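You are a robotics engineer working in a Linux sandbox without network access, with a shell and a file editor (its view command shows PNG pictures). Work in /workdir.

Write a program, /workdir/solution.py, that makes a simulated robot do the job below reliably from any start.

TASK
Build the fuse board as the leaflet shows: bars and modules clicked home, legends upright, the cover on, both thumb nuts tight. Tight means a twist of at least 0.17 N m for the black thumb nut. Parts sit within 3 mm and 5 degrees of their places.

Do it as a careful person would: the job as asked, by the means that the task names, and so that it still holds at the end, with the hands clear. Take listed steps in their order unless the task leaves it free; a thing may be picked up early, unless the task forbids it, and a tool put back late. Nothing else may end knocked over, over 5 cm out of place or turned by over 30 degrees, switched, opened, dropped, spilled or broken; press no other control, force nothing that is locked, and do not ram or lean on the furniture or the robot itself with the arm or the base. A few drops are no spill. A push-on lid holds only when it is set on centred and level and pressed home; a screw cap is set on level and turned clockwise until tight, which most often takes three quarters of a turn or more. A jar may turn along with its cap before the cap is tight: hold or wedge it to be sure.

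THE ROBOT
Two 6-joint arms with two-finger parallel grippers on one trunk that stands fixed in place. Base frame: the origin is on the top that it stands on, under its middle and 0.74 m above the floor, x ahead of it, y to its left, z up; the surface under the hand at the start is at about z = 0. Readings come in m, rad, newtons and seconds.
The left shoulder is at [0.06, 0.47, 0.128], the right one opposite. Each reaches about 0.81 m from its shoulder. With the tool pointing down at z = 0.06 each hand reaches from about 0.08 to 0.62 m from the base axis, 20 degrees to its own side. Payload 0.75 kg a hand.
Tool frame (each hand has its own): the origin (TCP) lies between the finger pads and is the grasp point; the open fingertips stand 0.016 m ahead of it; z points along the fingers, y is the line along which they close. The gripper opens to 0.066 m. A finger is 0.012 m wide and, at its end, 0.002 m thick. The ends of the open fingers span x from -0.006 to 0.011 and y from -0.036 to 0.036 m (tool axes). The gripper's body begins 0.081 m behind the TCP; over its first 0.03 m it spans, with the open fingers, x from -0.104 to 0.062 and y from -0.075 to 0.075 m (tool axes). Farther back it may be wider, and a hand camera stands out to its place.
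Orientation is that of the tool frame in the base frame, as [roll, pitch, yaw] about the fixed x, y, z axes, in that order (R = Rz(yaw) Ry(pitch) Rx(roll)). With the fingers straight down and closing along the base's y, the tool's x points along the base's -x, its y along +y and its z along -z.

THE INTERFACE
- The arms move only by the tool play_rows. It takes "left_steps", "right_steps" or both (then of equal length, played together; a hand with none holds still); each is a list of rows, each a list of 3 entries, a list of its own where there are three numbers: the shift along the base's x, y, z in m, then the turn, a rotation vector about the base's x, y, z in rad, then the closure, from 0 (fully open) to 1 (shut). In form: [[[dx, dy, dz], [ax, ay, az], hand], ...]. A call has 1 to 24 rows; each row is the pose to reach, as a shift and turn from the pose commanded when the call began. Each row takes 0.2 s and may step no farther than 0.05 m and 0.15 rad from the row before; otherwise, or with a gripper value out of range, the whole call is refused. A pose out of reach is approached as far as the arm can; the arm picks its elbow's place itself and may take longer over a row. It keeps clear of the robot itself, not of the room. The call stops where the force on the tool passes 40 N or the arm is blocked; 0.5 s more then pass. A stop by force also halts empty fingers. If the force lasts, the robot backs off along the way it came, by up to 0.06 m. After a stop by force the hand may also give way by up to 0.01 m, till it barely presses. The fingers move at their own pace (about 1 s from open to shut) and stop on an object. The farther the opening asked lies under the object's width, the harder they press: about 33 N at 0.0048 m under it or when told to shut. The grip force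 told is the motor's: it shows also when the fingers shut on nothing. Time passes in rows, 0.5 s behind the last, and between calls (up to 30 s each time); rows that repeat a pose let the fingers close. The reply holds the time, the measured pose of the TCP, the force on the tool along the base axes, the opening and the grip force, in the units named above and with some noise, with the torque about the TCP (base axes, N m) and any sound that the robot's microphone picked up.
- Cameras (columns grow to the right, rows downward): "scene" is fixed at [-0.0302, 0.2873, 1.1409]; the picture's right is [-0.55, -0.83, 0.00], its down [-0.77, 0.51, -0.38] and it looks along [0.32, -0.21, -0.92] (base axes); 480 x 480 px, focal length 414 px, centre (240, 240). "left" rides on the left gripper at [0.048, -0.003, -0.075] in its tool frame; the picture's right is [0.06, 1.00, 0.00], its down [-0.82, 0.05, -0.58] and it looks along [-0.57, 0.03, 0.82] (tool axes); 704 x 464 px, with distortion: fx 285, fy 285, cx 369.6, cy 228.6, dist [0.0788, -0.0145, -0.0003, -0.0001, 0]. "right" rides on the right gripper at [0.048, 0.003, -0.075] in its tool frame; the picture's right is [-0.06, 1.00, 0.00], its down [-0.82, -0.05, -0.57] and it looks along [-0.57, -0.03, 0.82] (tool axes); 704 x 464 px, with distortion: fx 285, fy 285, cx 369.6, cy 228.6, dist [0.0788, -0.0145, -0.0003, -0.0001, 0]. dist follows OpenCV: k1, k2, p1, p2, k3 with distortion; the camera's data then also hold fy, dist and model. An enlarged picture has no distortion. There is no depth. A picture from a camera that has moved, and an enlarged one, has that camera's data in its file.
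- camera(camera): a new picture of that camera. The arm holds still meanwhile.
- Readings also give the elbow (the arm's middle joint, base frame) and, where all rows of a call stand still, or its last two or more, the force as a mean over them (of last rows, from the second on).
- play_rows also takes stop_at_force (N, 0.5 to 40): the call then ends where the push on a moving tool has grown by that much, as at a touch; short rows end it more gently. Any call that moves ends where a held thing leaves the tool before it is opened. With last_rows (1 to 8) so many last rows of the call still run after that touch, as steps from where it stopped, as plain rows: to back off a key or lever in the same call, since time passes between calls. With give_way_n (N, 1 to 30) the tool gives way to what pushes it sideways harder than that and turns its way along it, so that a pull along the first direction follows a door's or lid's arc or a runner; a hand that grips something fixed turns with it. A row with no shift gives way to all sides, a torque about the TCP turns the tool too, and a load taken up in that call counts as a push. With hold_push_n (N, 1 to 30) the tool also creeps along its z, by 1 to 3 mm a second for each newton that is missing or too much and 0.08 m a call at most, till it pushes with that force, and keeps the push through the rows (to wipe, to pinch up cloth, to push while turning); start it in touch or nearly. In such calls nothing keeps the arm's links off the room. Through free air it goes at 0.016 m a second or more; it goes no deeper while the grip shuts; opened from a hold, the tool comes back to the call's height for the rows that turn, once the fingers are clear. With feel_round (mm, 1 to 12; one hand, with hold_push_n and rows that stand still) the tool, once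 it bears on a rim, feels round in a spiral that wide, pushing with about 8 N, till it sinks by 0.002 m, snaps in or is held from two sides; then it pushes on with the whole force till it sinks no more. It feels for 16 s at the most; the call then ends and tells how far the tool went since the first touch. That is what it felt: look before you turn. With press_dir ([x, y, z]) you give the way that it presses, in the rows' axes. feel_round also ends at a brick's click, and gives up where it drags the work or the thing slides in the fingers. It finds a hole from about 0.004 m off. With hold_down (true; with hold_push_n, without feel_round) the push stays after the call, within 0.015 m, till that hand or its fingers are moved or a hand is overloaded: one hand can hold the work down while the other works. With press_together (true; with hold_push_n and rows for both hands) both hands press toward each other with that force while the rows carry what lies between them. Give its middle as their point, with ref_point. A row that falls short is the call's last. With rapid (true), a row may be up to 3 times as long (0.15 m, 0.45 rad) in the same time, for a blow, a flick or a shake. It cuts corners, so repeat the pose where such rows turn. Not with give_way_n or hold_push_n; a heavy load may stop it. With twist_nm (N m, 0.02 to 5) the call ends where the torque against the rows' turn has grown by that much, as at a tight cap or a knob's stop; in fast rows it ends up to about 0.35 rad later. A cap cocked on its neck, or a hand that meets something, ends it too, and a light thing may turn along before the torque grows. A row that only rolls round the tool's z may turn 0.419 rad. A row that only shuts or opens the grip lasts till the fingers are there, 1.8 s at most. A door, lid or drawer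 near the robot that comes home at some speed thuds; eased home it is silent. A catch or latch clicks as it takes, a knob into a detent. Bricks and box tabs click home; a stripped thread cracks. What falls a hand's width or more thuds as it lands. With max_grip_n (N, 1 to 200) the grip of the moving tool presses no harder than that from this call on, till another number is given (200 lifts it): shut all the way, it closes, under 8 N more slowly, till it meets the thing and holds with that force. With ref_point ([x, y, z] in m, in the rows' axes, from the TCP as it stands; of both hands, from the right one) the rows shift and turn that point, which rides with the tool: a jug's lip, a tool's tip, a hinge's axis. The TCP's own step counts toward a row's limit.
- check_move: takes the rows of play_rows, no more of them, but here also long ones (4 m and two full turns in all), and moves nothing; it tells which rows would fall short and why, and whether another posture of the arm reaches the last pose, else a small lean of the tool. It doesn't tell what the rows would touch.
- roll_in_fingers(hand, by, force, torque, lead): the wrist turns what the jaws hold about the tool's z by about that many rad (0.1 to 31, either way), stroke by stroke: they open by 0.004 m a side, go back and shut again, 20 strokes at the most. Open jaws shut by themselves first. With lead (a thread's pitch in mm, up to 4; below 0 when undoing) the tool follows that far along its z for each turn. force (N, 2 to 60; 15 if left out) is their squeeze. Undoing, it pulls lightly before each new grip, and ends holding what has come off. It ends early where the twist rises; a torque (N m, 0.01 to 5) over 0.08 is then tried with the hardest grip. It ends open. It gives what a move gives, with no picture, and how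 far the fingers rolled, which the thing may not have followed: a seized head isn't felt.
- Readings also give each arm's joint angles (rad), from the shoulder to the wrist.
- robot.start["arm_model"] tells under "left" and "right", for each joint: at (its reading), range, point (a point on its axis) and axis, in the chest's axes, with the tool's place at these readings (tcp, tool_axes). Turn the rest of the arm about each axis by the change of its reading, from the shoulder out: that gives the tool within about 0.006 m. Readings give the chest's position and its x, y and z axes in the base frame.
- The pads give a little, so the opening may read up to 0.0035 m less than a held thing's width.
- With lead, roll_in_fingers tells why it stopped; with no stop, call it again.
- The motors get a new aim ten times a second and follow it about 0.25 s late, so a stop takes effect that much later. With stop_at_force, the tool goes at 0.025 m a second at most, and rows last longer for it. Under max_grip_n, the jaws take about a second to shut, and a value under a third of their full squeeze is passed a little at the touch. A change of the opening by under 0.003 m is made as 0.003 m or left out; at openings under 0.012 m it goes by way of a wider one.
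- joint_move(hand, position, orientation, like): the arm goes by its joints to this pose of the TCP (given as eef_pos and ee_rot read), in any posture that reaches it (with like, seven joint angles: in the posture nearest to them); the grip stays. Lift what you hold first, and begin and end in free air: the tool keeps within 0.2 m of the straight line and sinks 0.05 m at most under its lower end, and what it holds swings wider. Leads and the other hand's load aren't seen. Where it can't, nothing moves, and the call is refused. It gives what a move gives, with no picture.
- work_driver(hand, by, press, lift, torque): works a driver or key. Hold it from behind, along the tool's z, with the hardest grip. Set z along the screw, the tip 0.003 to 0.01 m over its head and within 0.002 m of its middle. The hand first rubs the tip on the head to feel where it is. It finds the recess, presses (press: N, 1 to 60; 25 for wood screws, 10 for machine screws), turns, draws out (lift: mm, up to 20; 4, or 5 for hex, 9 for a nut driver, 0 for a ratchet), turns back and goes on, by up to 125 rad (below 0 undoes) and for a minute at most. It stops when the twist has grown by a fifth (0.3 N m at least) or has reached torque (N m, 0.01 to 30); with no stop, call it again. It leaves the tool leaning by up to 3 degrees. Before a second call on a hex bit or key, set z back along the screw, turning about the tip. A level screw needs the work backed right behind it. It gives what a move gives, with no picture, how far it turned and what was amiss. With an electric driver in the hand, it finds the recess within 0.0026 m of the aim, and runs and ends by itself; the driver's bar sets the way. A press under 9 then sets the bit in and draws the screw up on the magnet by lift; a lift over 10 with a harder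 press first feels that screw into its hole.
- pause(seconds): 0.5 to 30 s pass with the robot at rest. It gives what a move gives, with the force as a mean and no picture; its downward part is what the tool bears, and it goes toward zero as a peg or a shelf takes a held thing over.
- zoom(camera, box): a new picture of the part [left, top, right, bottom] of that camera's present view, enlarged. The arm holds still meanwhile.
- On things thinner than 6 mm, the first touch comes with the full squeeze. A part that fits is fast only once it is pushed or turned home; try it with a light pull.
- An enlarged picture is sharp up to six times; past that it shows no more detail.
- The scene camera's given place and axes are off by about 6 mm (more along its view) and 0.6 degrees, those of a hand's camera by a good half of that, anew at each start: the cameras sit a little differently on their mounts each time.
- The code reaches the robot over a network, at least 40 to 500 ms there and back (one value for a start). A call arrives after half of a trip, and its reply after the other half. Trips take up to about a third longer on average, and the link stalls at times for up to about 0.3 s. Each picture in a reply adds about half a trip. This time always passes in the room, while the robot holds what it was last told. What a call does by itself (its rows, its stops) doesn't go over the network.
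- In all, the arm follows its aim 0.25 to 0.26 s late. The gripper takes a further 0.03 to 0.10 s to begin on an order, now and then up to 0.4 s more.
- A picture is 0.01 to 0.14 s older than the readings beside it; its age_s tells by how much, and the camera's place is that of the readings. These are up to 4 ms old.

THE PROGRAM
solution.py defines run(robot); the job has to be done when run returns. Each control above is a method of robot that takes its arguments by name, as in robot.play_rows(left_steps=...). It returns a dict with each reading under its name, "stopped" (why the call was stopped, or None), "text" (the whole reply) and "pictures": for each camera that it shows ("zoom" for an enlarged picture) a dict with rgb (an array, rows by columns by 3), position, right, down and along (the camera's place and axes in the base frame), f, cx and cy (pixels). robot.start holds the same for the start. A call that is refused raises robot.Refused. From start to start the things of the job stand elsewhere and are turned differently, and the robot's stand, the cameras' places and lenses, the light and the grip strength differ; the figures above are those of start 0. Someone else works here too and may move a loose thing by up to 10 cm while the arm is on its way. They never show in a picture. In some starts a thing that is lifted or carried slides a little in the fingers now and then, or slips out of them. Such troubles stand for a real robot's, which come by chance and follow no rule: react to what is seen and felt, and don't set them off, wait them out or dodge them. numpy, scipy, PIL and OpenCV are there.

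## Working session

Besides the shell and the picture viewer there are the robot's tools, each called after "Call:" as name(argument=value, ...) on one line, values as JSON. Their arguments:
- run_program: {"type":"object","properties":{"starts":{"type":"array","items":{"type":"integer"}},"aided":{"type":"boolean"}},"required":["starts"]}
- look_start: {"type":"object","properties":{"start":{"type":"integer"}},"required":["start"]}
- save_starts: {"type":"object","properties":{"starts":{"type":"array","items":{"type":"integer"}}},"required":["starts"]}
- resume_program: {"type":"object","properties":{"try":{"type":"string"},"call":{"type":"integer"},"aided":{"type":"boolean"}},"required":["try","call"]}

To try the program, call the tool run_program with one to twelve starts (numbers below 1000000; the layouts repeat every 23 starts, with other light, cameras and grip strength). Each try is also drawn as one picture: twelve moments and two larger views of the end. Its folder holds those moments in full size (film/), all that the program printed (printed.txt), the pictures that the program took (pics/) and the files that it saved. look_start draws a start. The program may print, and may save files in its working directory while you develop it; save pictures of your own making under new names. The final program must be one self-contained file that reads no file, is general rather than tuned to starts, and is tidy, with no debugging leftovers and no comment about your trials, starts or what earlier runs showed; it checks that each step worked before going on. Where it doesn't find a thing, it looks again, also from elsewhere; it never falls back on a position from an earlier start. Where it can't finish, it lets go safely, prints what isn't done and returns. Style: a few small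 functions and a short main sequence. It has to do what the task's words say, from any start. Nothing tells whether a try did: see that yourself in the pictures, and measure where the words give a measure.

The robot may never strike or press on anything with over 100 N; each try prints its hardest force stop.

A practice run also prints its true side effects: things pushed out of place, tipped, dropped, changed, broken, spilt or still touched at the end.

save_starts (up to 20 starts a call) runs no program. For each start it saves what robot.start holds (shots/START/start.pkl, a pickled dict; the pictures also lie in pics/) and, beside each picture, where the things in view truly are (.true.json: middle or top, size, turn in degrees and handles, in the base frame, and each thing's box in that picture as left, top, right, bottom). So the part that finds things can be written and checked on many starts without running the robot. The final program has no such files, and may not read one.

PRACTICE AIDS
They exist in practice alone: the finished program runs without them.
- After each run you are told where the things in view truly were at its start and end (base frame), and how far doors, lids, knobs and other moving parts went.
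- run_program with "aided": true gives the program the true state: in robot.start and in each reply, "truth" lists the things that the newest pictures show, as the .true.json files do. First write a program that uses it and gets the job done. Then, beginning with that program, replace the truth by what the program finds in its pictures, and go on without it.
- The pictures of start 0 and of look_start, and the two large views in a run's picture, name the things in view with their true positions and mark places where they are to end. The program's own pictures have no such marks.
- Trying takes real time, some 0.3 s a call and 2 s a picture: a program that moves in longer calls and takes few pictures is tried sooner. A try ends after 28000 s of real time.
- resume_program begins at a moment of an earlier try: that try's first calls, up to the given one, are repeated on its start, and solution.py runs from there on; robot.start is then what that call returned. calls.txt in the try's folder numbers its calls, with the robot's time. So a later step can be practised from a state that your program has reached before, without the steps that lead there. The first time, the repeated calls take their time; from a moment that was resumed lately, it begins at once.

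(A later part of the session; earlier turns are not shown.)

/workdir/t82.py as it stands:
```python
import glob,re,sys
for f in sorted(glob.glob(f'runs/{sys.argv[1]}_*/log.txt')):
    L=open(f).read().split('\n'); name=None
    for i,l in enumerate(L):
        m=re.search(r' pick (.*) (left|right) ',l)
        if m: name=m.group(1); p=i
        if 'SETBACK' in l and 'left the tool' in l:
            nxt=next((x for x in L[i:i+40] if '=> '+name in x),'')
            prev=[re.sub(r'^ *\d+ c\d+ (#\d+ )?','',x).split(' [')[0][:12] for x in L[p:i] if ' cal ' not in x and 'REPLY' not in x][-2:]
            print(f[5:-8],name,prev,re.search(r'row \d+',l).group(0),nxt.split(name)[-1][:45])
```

```bash
cd /workdir && grep -h "#[0-9]* box 0" runs/031_*/log.txt runs/036_*/log.txt | sed 's/.*box //;s/[][]//g' | python -c "
import sys,numpy as np
a=np.array([l.split() for l in sys.stdin],float); print(len(a),'share',a[:,0].min(),'level max',np.sort(abs(a[:,1:9]).max(1))[-5:],'z max',np.sort(a[:,9:].max(1))[-5:],'z min',np.sort(a[:,9:].min(1))[:5])"; OMP_NUM_THREADS=1 python t82.py 036 2>&1 | tail -14 | cut -c1-200
```

```text
52 share 0.43 level max [2.3 2.4 2.4 2.5 3.6] z max [1.2 1.4 1.4 1.5 2.2] z min [-4.  -1.7 -1.6 -1.4 -1.3]
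036_start102 red main switch ['width 44.5 4', 'set down'] row 4  [245.4 -158.2 30.4] [1.00 0.09 0.00] 0.56 27
036_start102 white trip switch ['at grasp', 'width 44.5 4'] row 5  [259.6 -155.9 9.1] [0.00 0.00 1.00] 0.61 195
036_start103 busbar ['at grasp', 'width 5.1 6.'] row 5  [490.1 -347.3 9.0] [0.00 -0.01 1.00] 0.43 18
036_start103 green breaker ['at grasp', 'width 44.2 4'] row 5  [359.5 -225.5 9.3] [0.00 -0.01 1.00] 0.56 71
036_start111 white trip switch ['at grasp', 'width 45.2 4'] row 5  [330.6 -157.2 30.8] [1.00 -0.10 -0.00] 0.51 
036_start111 purple breaker ['at grasp', 'width 44.3 4'] row 5  [349.1 -399.3 20.3] [-0.98 0.00 -0.19] 0.38 
036_start97 black breaker ['at grasp', 'width 44.2 4'] row 5  [364.4 -325.1 16.9] [-0.94 -0.01 0.35] 0.56 
```

```bash
cd /workdir && export OMP_NUM_THREADS=1 && ls src && (time python mock.py 0 2>&1 | tail -5)
```

```text
a_head.py
b_shape.py
c_models.py
d_vision.py
e_arm.py
f_bench.py
g_find.py
h_look.py
i_plan.py
j_work.py
k_main.py
0 sim 666 s, 383 calls, cpu 21
real	0m22.205s
user	0m21.950s
sys	0m0.084s
```

```bash
cd /workdir && export OMP_NUM_THREADS=1 && ./final.sh && python t86.py; wc solution.py; awk 'length>120' solution.py | wc -l; grep -n -E "LOG|SHOW|truth|open\(|imwrite|pickle" solution.py; cp solution.py final_037.py; cat final.sh
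```

```text
2124 solution.py
unused def run
unused local later {'arm'}
undefined set()
212 [(32, 'fetch'), (29, 'route'), (26, '__init__'), (25, 'click_in'), (23, 'best_step'), (22, 'outline')]
long []
['time.', 'print(', 'print(', 'print(']
  2124  13748 103709 solution.py
0
#!/bin/bash
# builds the final program: all sources without the development lines
cd /workdir; cat src/[a-y]_*.py | grep -v '^ *\(LOG\|SHOW\|FOUND\|CALL\|KEEP\)(' > ${1:-solution.py}; python -c "import ast;ast.parse(open('${1:-solution.py}').read())" && wc -l ${1:-solution.py}
```

```bash
cd /workdir && sed -n 1,420p solution.py
```

```text
"""Builds the fuse board: grommets, bars, busbar, modules, cover and thumb nuts.

Every thing has a model of convex pieces whose edges are fitted to the pictures. The box is the
yardstick: the arms and the cameras are calibrated against it, and each part is steered by sight.
"""
import copy
import itertools
from collections import namedtuple
from contextlib import suppress
from functools import lru_cache
from operator import itemgetter

import cv2
import numpy as np
from scipy.ndimage import gaussian_filter1d
from scipy.spatial import ConvexHull
from scipy.spatial.transform import Rotation

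MM, DEG = 1e-3, np.pi / 180
X, Y, Z = np.eye(3)
first = itemgetter(0)


# ---------------------------------------------------------------- poses

def rot(vector):
    return cv2.Rodrigues(np.asarray(vector, float))[0]


def normalised(vectors):
    return vectors / np.linalg.norm(vectors, axis=-1, keepdims=True)


def turn_of(T):
    return Rotation.from_matrix(T[..., :3, :3]).as_rotvec()


def pose(p=(0, 0, 0), R=np.eye(3)):
    T = np.eye(4)
    T[:3, :3], T[:3, 3] = R, p
    return T


def inv(T):
    return pose(-T[:3, :3].T @ T[:3, 3], T[:3, :3].T)


def apply(T, points):
    return points @ T[:3, :3].T + T[:3, 3]


def moved(T, step):
    """T shifted by step[:3] and turned about its own origin by step[3:], both in the outer axes."""
    return pose(T[:3, 3] + step[:3], rot(step[3:]) @ T[:3, :3])


def shifted(T, shift):
    return pose(T[:3, 3] + shift, T[:3, :3])


def gap(A, B):
    """The step that moves pose A to pose B."""
    return np.r_[B[:3, 3] - A[:3, 3], turn_of(B[:3, :3] @ A[:3, :3].T)]


def apart(A, B):
    """Distance and angle between two poses."""
    return np.linalg.norm(gap(A, B).reshape(2, 3), axis=1)


def spread(shift_mm, turn_deg, axes=np.eye(3)):
    """Covariance of a pose from its standard deviations along and about the given axes."""
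    A = np.kron(np.eye(2), axes[:3, :3]) * np.r_[np.ones(3) * shift_mm * MM, np.ones(3) * turn_deg * DEG]
    return A @ A.T


# ---------------------------------------------------------------- models

# Colours as logarithms against the box's white: brightness, red over blue, green over both.
TO_TINT = np.array([[1, 1, 1], [3, 0, -3], [-2, 4, -2]]).T / 3
COLOURS = dict(
    white=(.03, 0, 0), mat=(-.84, -.12, .12), wood=(-.24, .32, .06), black=(-1.26, -.04, -.02),
    shell=(-.3, -.03, .01), blue=(-.72, -1.03, -.09), green=(-.85, -.2, .88), red=(-.65, 1.08, -.63),
    yellow=(-.5, 1.36, .67), purple=(-.68, -.29, -.68), orange=(-.75, 1.13, .02), copper=(-1.1, 1, -.05),
    brass=(-.72, .58, .18), tin=(-.5, .13, .03), grey=(-.42, -.05, 0), hole=(-1.9, -.04, 0),
    screw=(-.97, -.02, 0), steel=(-.54, -.04, 0), paper=(-.2, .07, 0), unknown=(0, 0, 0))
PAINT, TINTS = {name: k for k, name in enumerate(COLOURS)}, np.array(list(COLOURS.values()))


class Shape:
    """Convex pieces, given as (corners in mm, colour), with points along their edges.

    An edge between faces whose normals agree better than crease shows only as a silhouette.
    """

    def __init__(self, pieces, step=3, crease=.85):
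        self.crease = crease
        self.corners = [np.asarray(c, float) * MM for c, _ in pieces]
        self.paint = np.array([PAINT[colour] for _, colour in pieces])
        planes, edges = [], []
        for k, corners in enumerate(self.corners):
            hull = ConvexHull(corners)
            eq = hull.equations
            planes.append(eq[np.unique(eq.round(5) + 0., axis=0, return_index=True)[1]])
            for (i, m), j in np.ndenumerate(hull.neighbors):
                if j > i and eq[i, :3] @ eq[j, :3] < .9999:
                    ia, ib = np.delete(hull.simplices[i], m)
                    a, b = corners[ia], corners[ib]
                    n = max(1, round(np.linalg.norm(b - a) / step / MM))
                    edges += [[*(a + (b - a) * t), *(b - a) / n, *eq[i, :3], *eq[j, :3], k, ia, ib, t]
                              for t in (np.arange(n) + .5) / n]
        self.planes, self.first = np.vstack(planes), np.cumsum([0] + [len(p) for p in planes[:-1]])
        edges = np.array(edges)
        P, n1, n2 = edges[:, :3], edges[:, 6:9], edges[:, 9:12]
        a, b, c = (self.paint_at(P + n * .1 * MM) for n in (2 * n1 - n2, 2 * n2 - n1, n1 + n2))
        flush = (c < 0) & (np.maximum(a, b) == self.paint[edges[:, 12].astype(int)])
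        self.edges = edges[~flush & (np.minimum(a, b) < 0)]
        every = np.vstack(self.corners)
        self.frame = np.vstack([every, self.edges[:, :3]])
        self.low, self.high = every.min(0), every.max(0)
        self.middle, self.radius = (self.low + self.high) / 2, np.linalg.norm(self.high - self.low) / 2

    def outside(self, points):
        """How far the points lie outside each piece."""
        return np.maximum.reduceat(points @ self.planes[:, :3].T + self.planes[:, 3], self.first, axis=1)

    def paint_at(self, points):
        d = self.outside(points)
        return np.where(d.min(1) < 0, self.paint[d.argmin(1)], -1)

    def cast(self, origin, rays):
        """Distance along each ray to the shape, and the paint that it meets."""
        if len(rays) > 2000:
            batches = (self.cast(origin, some) for some in np.array_split(rays, len(rays) // 1000))
            return map(np.concatenate, zip(*batches))
        slope = (self.planes[:, :3] @ rays.T).astype(np.float32) + np.float32(1e-12)
        t = -(self.planes[:, :3] @ origin + self.planes[:, 3]).astype(np.float32)[:, None] / slope
        enter = np.maximum.reduceat(np.where(slope < 0, t, 0), self.first)
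        enter[enter >= np.minimum.reduceat(np.where(slope > 0, t, np.inf), self.first)] = np.inf
        return enter.min(0), self.paint[enter.argmin(0)]


@lru_cache(None)
def surface(shape, count):
    """About so many points spread evenly over the shape: place, normal and paint; and the area of each."""
    hulls = [ConvexHull(corners) for corners in shape.corners]
    faces = np.vstack([hull.points[hull.simplices] for hull in hulls])
    normals = np.vstack([hull.equations[:, :3] for hull in hulls])
    paints = np.repeat(shape.paint, [len(hull.simplices) for hull in hulls])
    areas = np.cumsum(np.linalg.norm(np.cross(faces[:, 1] - faces[:, 0], faces[:, 2] - faces[:, 0]), axis=1) / 2)
    k = np.arange(count) + .5
    face = np.searchsorted(areas, k * areas[-1] / count)
    s, t = np.sqrt(k * .7549 % 1), k * .5698 % 1
    P = np.einsum("kc,kcx->kx", np.c_[1 - s, s * (1 - t), s * t], faces[face])
    bare = np.all([shape.paint_at(P + normals[face] * out * MM) < 0 for out in (.1, 5)], axis=0)
    return P[bare], normals[face][bare], paints[face][bare], areas[-1] / count


def block(x0, x1, y0, y1, z0, z1):
    return np.array(list(itertools.product((x0, x1), (y0, y1), (z0, z1))), float)


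def disc(x, y, radius, z0, z1, sides=12):
    turns = np.arange(sides) * 2 * np.pi / sides
    return np.array([[x + radius * np.cos(a), y + radius * np.sin(a), z] for a in turns for z in (z0, z1)])


def loft(*sections):
    """The corners of a piece with the given level sections, each as x0, x1, y0, y1, z."""
    return np.array([[x, y, z] for x0, x1, y0, y1, z in sections for x in (x0, x1) for y in (y0, y1)], float)


def lattice(xs, ys, zs):
    return list(itertools.product(xs, ys, zs))


def mirrored(axis, *pieces):
    return [(corners * (1 - flip * axis), colour) for corners, colour in pieces for flip in (0, 2)]


SOCKET = np.array([58, 61, 8])


def socket(side, colour):
    long = loft((-41.5, 41.5, 7.5, 10.5, 4), (-41.5, 41.5, 7.5, 10.5, 7.5), (-41.5, 41.5, 9, 10.5, 9))
    short = loft((38.5, 41.5, -10.5, 10.5, 4), (38.5, 41.5, -10.5, 10.5, 7.5), (40, 41.5, -10.5, 10.5, 9))
    walls = mirrored(Y, (long, colour)) + mirrored(X, (short, colour))
    return [(corners + SOCKET * [side, 1, 0], colour) for corners, _ in walls]


def box_shape():
    """The box with its posts, studs, clips, rail and sockets."""
    jaw = loft((80, 90.6, 3.6, 6.6, 4), (80, 90.6, 3.6, 6.6, 14.5), (80, 90.6, 5.1, 6.6, 16))
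    back = loft((90.6, 94.6, -6.6, 6.6, 4), (90.6, 94.6, -6.6, 6.6, 14.5), (92.1, 94.6, -6.6, 6.6, 16))
    clip = [(corners - 52 * Y, colour) for corners, colour in mirrored(Y, (jaw, "black")) + [(back, "black")]]
    half = [(block(132, 135, -92, 92, 4, 30), "white"), (block(43.1, 76.9, 92, 95, 8, 30), "white"),
            (block(103.1, 135, 92, 95, 8, 30), "white"), (disc(112, -70, 5, 4, 61.5), "white"),
            (disc(112, -70, 3, 61.5, 75), "steel"), *clip,
            (loft((108.5, 118, -16, 16, 16), (108.5, 118, -16, 16, 27), (111, 118, -16, 16, 29)), "black")]
    return Shape([(block(-135, 135, -95, 95, 0, 4), "white"), (block(-135, 135, -95, -92, 4, 30), "white"),
                  (block(-135, 135, 92, 95, 4, 8), "white"), (block(-16.9, 16.9, 92, 95, 8, 30), "white"),
                  (block(-119.6, 119.6, -11.5, 11.5, 4, 14), "steel"),
                  *mirrored(Y, (block(-119.6, 119.6, 11.5, 17.5, 15, 16), "steel")),
                  *mirrored(X, *half), *socket(-1, "blue"), *socket(1, "green")])


def module_shape(colour, ways):
    w, lever = 9 * ways - .25, 9 * ways - 2.6
    pieces = [(loft((1 - w, w - 1, -40, 40, 5), (-w, w, -41, 41, 6), (-w, w, -41, 41, 49)), "shell"),
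              (block(-w, w, -22.5, 22.5, 49, 67), colour),
              *mirrored(Y, (loft((1.5 - w, w - 1.5, 19.5, 41, 0), (-w, w, 18, 41, 1.5), (-w, w, 18, 41, 5)), "shell"))]
    if colour != "grey":
        pieces += [(block(-lever, lever, -14, -7, 67, 75.5), "shell" if colour == "black" else "black")]
        pieces += [(disc(x, y, 3.5, 49, 49.2, 8), "screw") for x in ((0,), (-9, 9))[ways - 1] for y in (-32, 32)]
    return Shape(pieces)


def bar_shape(colour):
    return Shape([(loft((-37, 37, -6, 6, 0), (-38, 38, -7, 7, 1), (-38, 38, -7, 7, 16)), colour),
                  (block(-35, 35, -4.5, 4.5, 16, 24), "brass"),
                  *((disc(x, 0, 2.8, 24, 24.2, 10), "tin") for x in range(-28, 29, 8))])


def trunk_shape(grow):
    """The robot's column and the feet of its arms, wider by this many mm."""
    feet = mirrored(Y, (disc(60, 470, 113 + grow, 0, 88), "black"), (disc(60, 470, 65 + grow, 0, 170), "black"))
    return Shape([(disc(0, 0, 52 + grow, 0, 70), "black"), (disc(0, 0, 30 + grow, 0, 900), "black"), *feet], 500)


@lru_cache(None)
def fingers(opening, grow):
    """Both fingers in the tool frame, this many mm apart and larger by a margin that grows away from the tips."""
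    def piece(more, *sections):
        corners = loft(*((x0 - more, x1 + more, y0, y1 + more, z) for x0, x1, y0, y1, z in sections))
        return corners + opening / 2 * Y, "black"

    return Shape(mirrored(Y, piece(grow, (-1, 9.3, 0, 1.3, 16 + grow / 2), (-9.7, 15, 2, 15.4, -14)),
                          piece(2 * grow, (-9.7, 15, 2, 15.4, -14), (-22, 21, 4, 27, -40)),
                          piece(3 * grow, (-24, 26, 4, 27, -40), (-28, 30, 5, 30, -54), (-22, 22, 5, 30, -80))))


FINGERTIPS = Shape([(corners / MM, "black") for corners in fingers(66, 0).corners[:2]], 1, crease=-1)
BACKDROP = Shape([(block(-900, 900, -900, 900, 200, 210), "white")], 900)
PALM = Shape([(block(-28, 28, -83, 83, -114, -72), "black"), (block(-49, 40, -28, 28, -146, -74), "black"),
              (block(20, 70, -19, 19, -104, -64), "black"), (block(-112, -45, -32, 32, -150, -86), "black"),
              (block(-45, 45, -45, 45, -237, -135), "black")], 10)
ARM_LINKS = (Shape([(loft((-35, 25, -45, 45, -30), (-35, 103, -45, 45, 335)), "black")], 25),
             Shape([(block(0, 330, -40, 40, -35, 35), "black")], 25))
BOX = box_shape()
JIG = Shape(mirrored(X, *mirrored(Y, (block(112.6, 146.5, 96.5, 106.5, 0, 7), "wood"),
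                                  (block(136.5, 146.5, 72.6, 96.5, 0, 7), "wood"))))
MAT = Shape([(block(-450, 450, -120, 210, -9, -.3), "wood"), (block(-444, 444, -114, 204, -.3, 0), "mat")], 10)
TABLE = Shape([(block(-900, 700, -400, 500, -30, -9), "wood")], 500)
LEAFLET = Shape([(loft((-212, 212, 220, 400, -9), (-212, 212, 358, 364, 256)), "paper")], 500)
TRUNK, TRUNK_MASK = trunk_shape(0), trunk_shape(10)
GROMMET = Shape([*mirrored(Y, (loft((-17, 17, 3, 6, 0), (-17, 17, 2, 6, 2), (-17, 17, 2, 6, 25)), "black")),
                 (block(-12.5, 12.5, -2, 2, 4, 24.5), "hole"), (block(-12.5, 12.5, -2, 2, 24.5, 25), "black")], 2)
BUSBAR = Shape([(block(-90, 90, -3, 3, 0, 24), "orange"),
                *((block(x - 2.8, x + 2.8, 3, 22, 0, 1.5), "copper") for x in range(-72, 73, 18))])
COVER = Shape([*mirrored(Y, (block(-135, 135, 92, 95, 0, 32), "white"), (block(-135, 135, 23, 95, 32, 35), "white"),
                         (block(-112, 112, 23, 26, 35, 47.5), "white")),
               *mirrored(X, (block(132, 135, -92, 92, 0, 32), "white"), (block(109, 135, -23, 23, 32, 35), "white"),
                         (block(109, 112, -23, 23, 35, 47.5), "white"), (disc(112, -70, 4.2, 35, 35.2), "hole"))])
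NUT = Shape([(disc(0, 0, 12.6, 4, 16), "black"), (disc(0, 0, 8, 0, 4), "black"),
             (disc(0, 0, 3.3, 16, 16.2), "hole")], 2)

UPRIGHT, ON_X, ON_Y, UPSIDE_DOWN = ([rot(axis * a * DEG) for a in angles] for axis, angles in
                                    ((X, [0]), (Y, [90, -90]), (X, [90, -90]), (X, [180])))


class Kind:
    """A kind of part; lengths are given in mm.

    key: its telling colour; rests: the ways it likes to lie; seats: its places in the box;
    pinches: the axis, width and points of each way to hold it; entry: how far over its seat it first touches;
    play: how far aside it may be there if it is to click home; top: where it is pressed then;
    folds: how often it looks the same in a full turn.
    """

    def __init__(self, name, shape, key, rests, seats=(), pinches=(), entry=0, play=0, top=Z, folds=1):
        self.name, self.shape, self.key, self.rests, self.pinches = name, shape, PAINT[key], rests, pinches
        self.seats, self.top = [pose(np.array(seat) * MM) for seat in seats], np.array(top) * MM
        self.entry, self.play, self.folds, self.on_rail = entry * MM, play * MM, folds, shape.high[2] > .06

    def alike(self, T):
        """The poses in which the part looks as it does at pose T."""
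        return [T @ pose(R=rot(Z * 2 * np.pi * k / self.folds)) for k in range(self.folds)]


def module(name, ways, *places):
    colour, aside = name.split()[0].replace("white", "shell"), (0, -3.5 * ways, 3.5 * ways)
    pinches = [(Y, 45, lattice(aside, [0], [57.5, 60, 62.5])),
               (X, 18 * ways - .5, [(0, 0, 55), *lattice([0], [-28, 0, 28], [35])])]
    return Kind(name, module_shape(colour, ways), colour, UPRIGHT + ON_X, [(x, 0, 11) for x in places], pinches,
                entry=5, play=1.3, top=(0, 4, 67), folds=1 + (colour == "grey"))


def bar(name, place):
    colour, along = name.split()[0], (0, -12, 12, -28, 28)
    pinches = [(Y, 14, lattice(along, [0], [13, 15])), (Z, 24, lattice(along, [-4, -2, 2, 4], [12]))]
    return Kind(name, bar_shape(colour), colour, UPRIGHT + ON_Y[:1], [(place, 61, 4)], pinches,
                entry=5, play=1.8, top=(0, 0, 24), folds=2)


BOX_KIND = Kind("box", BOX, "white", UPRIGHT, [], [(X, 3, lattice((-133.5, 133.5), (-45, 60), [26])),
                                                   (Y, 3, lattice((-60, 60), (-93.5, 93.5), [26]))])
GROMMET_KIND = Kind("grommet", GROMMET, "black", UPRIGHT + ON_Y[:1], [(x, 93.5, 4) for x in (-90, -30, 30, 90)],
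                    [(Y, 12, lattice([0], [0], [15, 12.5, 19])),
                     (X, 34, lattice([0], [0, -2.5, 2.5, -4.5, 4.5], [12.5, 17]))], entry=26, folds=2)
BUSBAR_KIND = Kind("busbar", BUSBAR, "orange", UPRIGHT + ON_Y, [(0, -52, 4)],
                   [(Y, 6, lattice([0, -20, 20], [0], [14])),
                    (Z, 24, lattice([-9, 9, -27, 27, -45, 45], [-3, 0, 4.5], [12]))], entry=12)
COVER_KIND = Kind("cover", COVER, "white", UPRIGHT, [(0, 0, 30)],
                  [(Y, 52, lattice([0, -15, 15], [0], [42.5]))], entry=16)
NUT_KIND = Kind("thumb nut", NUT, "black", UPRIGHT, [(-112, -70, 65), (112, -70, 65)],
                [(rot(Z * a * DEG) @ X, 25, [(0, 0, 10)]) for a in range(0, 180, 30)], entry=10, folds=12)
MODULES = [module("red main switch", 2, -90), module("white trip switch", 2, -54), module("black breaker", 1, -27),
           module("purple breaker", 1, -9, 9), module("yellow breaker", 1, 27), module("blue breaker", 1, 45, 63),
           module("green breaker", 1, 81), module("grey blank", 1, 99)]

# The leaflet's order.
KINDS = [GROMMET_KIND, bar("blue neutral bar", -58), bar("green earth bar", 58), BUSBAR_KIND, *MODULES,
         COVER_KIND, NUT_KIND]


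# ---------------------------------------------------------------- vision

class View:
    """A picture without distortion, with the pose T of its camera."""

    def __init__(self, picture):
        rgb, self.f = picture["rgb"], picture["f"]
        self.centre = np.array([picture["cx"], picture["cy"]]) - .5
        self.free = np.pad(np.ones(rgb.shape[:2], np.uint8)[3:-3, 3:-3], 3)
        self.image = cv2.GaussianBlur(rgb.astype(np.float32), (0, 0), .7) + 14
        axes = np.array([picture["right"], picture["down"], picture["along"]]).T
        self.T = pose(picture["position"], Rotation.from_matrix(axes).as_matrix())

    def pixels(self, in_camera):
        return in_camera[..., :2] / np.maximum(in_camera[..., 2:], 1e-3) * self.f + self.centre

    def project(self, points):
        return self.pixels(apply(inv(self.T), points))

    def rays(self, uv):
        rays = np.c_[(uv - self.centre) / self.f, np.ones(len(uv))] @ self.T[:3, :3].T
        return rays / np.linalg.norm(rays, axis=1, keepdims=True)

    def sees(self, uv):
        u, v = np.clip(uv.round(), 0, np.array(self.free.shape[::-1]) - 1).astype(int).T
        return self.free[v, u].T > 0

    def colours(self, uv):
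        uv = uv.astype(np.float32)
        return cv2.remap(self.image, uv[..., 0], uv[..., 1], cv2.INTER_LINEAR, borderMode=cv2.BORDER_REPLICATE)

    def hide(self, hulls):
        """Masks the convex hulls of these sets of points, given in the camera's frame."""
        for points in hulls:
            ahead, behind = points[points[:, 2] > 3 * MM], points[points[:, 2] <= 3 * MM]
            cuts = [a + (b - a) * (a[2] - 3 * MM) / (a[2] - b[2]) for a in ahead for b in behind]
            if len(ahead):
                corners = self.pixels(np.vstack([ahead, *cuts])).clip(-3e4, 3e4)
                cv2.fillConvexPoly(self.free, cv2.convexHull(corners.astype(np.int32)), 0)


def cast(origin, rays, things):
    """Distance, paint and index of what each ray meets first among things, a list of (shape, pose)."""
    far, paint, index = np.full(len(rays), np.inf), np.full(len(rays), PAINT["unknown"]), np.full(len(rays), -1)
    for k, (shape, T) in enumerate(things):
        to = apply(T, shape.middle) - origin
        near = np.flatnonzero(to @ to - np.maximum(rays @ to, 0) ** 2 < shape.radius ** 2)
        if len(near):
            t, p = shape.cast(apply(inv(T), origin), rays[near] @ T[:3, :3])
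            ahead = t < far[near]
            far[near[ahead]], paint[near[ahead]], index[near[ahead]] = t[ahead], p[ahead], k
    return far, paint, index


def outline(view, things, others, most=700):
    """The edge points of things that the view shows: place, pixel, normal, length and the expected contrast."""
    eye, rows = view.T[:3, 3], []
    for shape, T in things:
        P, t, n1, n2 = apply(T, shape.edges[:, :3]), *(shape.edges[:, k:k + 3] @ T[:3, :3].T for k in (3, 6, 9))
        front1, front2 = ((P - eye) * n1).sum(1) < 0, ((P - eye) * n2).sum(1) < 0
        shown = np.where((n1 * n2).sum(1) > shape.crease, front1 != front2, front1 | front2)
        shown &= ((P - eye) @ view.T[:3, 2] > .02) & view.sees(view.project(P))
        rows.append(np.c_[P, t, np.arange(len(P))][shown])
    rows = np.vstack(rows)
    stride = max(1, len(rows) / most)
    P, t, ids = np.split(rows[np.arange(0, len(rows) - .5, stride).astype(int)], [3, 6], axis=1)
    uv = view.project(P)
    along = view.project(P + t / 2) - view.project(P - t / 2)
    length = np.linalg.norm(along, axis=1) + 1e-9
    normal = along[:, ::-1] * [-1, 1] / length[:, None]
    far, paint, _ = cast(eye, view.rays(np.vstack([uv, uv - 1.5 * normal, uv + 1.5 * normal])), things + others)
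    keep = far[:len(P)] > np.linalg.norm(P - eye, axis=1) - .6 * MM
    _, before, after = paint.reshape(3, -1)
    contrast = TINTS[after] - TINTS[before]
    contrast[np.maximum(before, after) >= PAINT["steel"]] = 0
    return [a[keep] for a in (P, uv, normal, length, contrast, length * stride, ids[:, 0].astype(int))]


def edge_peaks(view, uv, normal, length, contrast, reach):
    """Strength and offset of the fitting edges met along each normal, in cells of half a pixel."""
    offsets = np.arange(-2 * reach - 2, 2 * reach + 3) / 2
    along = normal[:, ::-1] * [1, -1] * np.minimum(length, 12)[:, None]
    line = uv[:, None] + normal[:, None] * offsets[:, None]
    profile = sum(view.colours(line + a * along[:, None]) for a in (-.33, 0, .33))
    level = gaussian_filter1d(profile, 8, axis=1)[:, 1:-1]
    change = (profile[:, 2:] - profile[:, :-2]) / level @ TO_TINT
    size, expected = np.linalg.norm(change, axis=2), np.linalg.norm(contrast, axis=1, keepdims=True)
    agree = np.einsum("nkc,nc->nk", change, contrast) / (size * expected + 1e-9)
    sure = np.clip(expected / .2 - 1, 0, 1)
    strength = size ** 2 / (size ** 2 + (.035 + .05 * expected) ** 2) * (sure * agree.clip(0) ** 3 + (1 - sure) * .5)
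    rise = np.linalg.norm(profile[:, 2:] - profile[:, :-2], axis=2)
    a, b, c = rise[:, :-2], rise[:, 1:-1], rise[:, 2:]
    peaks = strength[:, 1:-1] * ((b >= a) & (b > c)) * view.sees(line[:, 2:-2])
    return peaks, offsets[2:-2] + np.clip((a - c) / np.minimum(a - 2 * b + c, -1e-6), -1, 1) / 4, .5 + sure[:, 0] / 2
```

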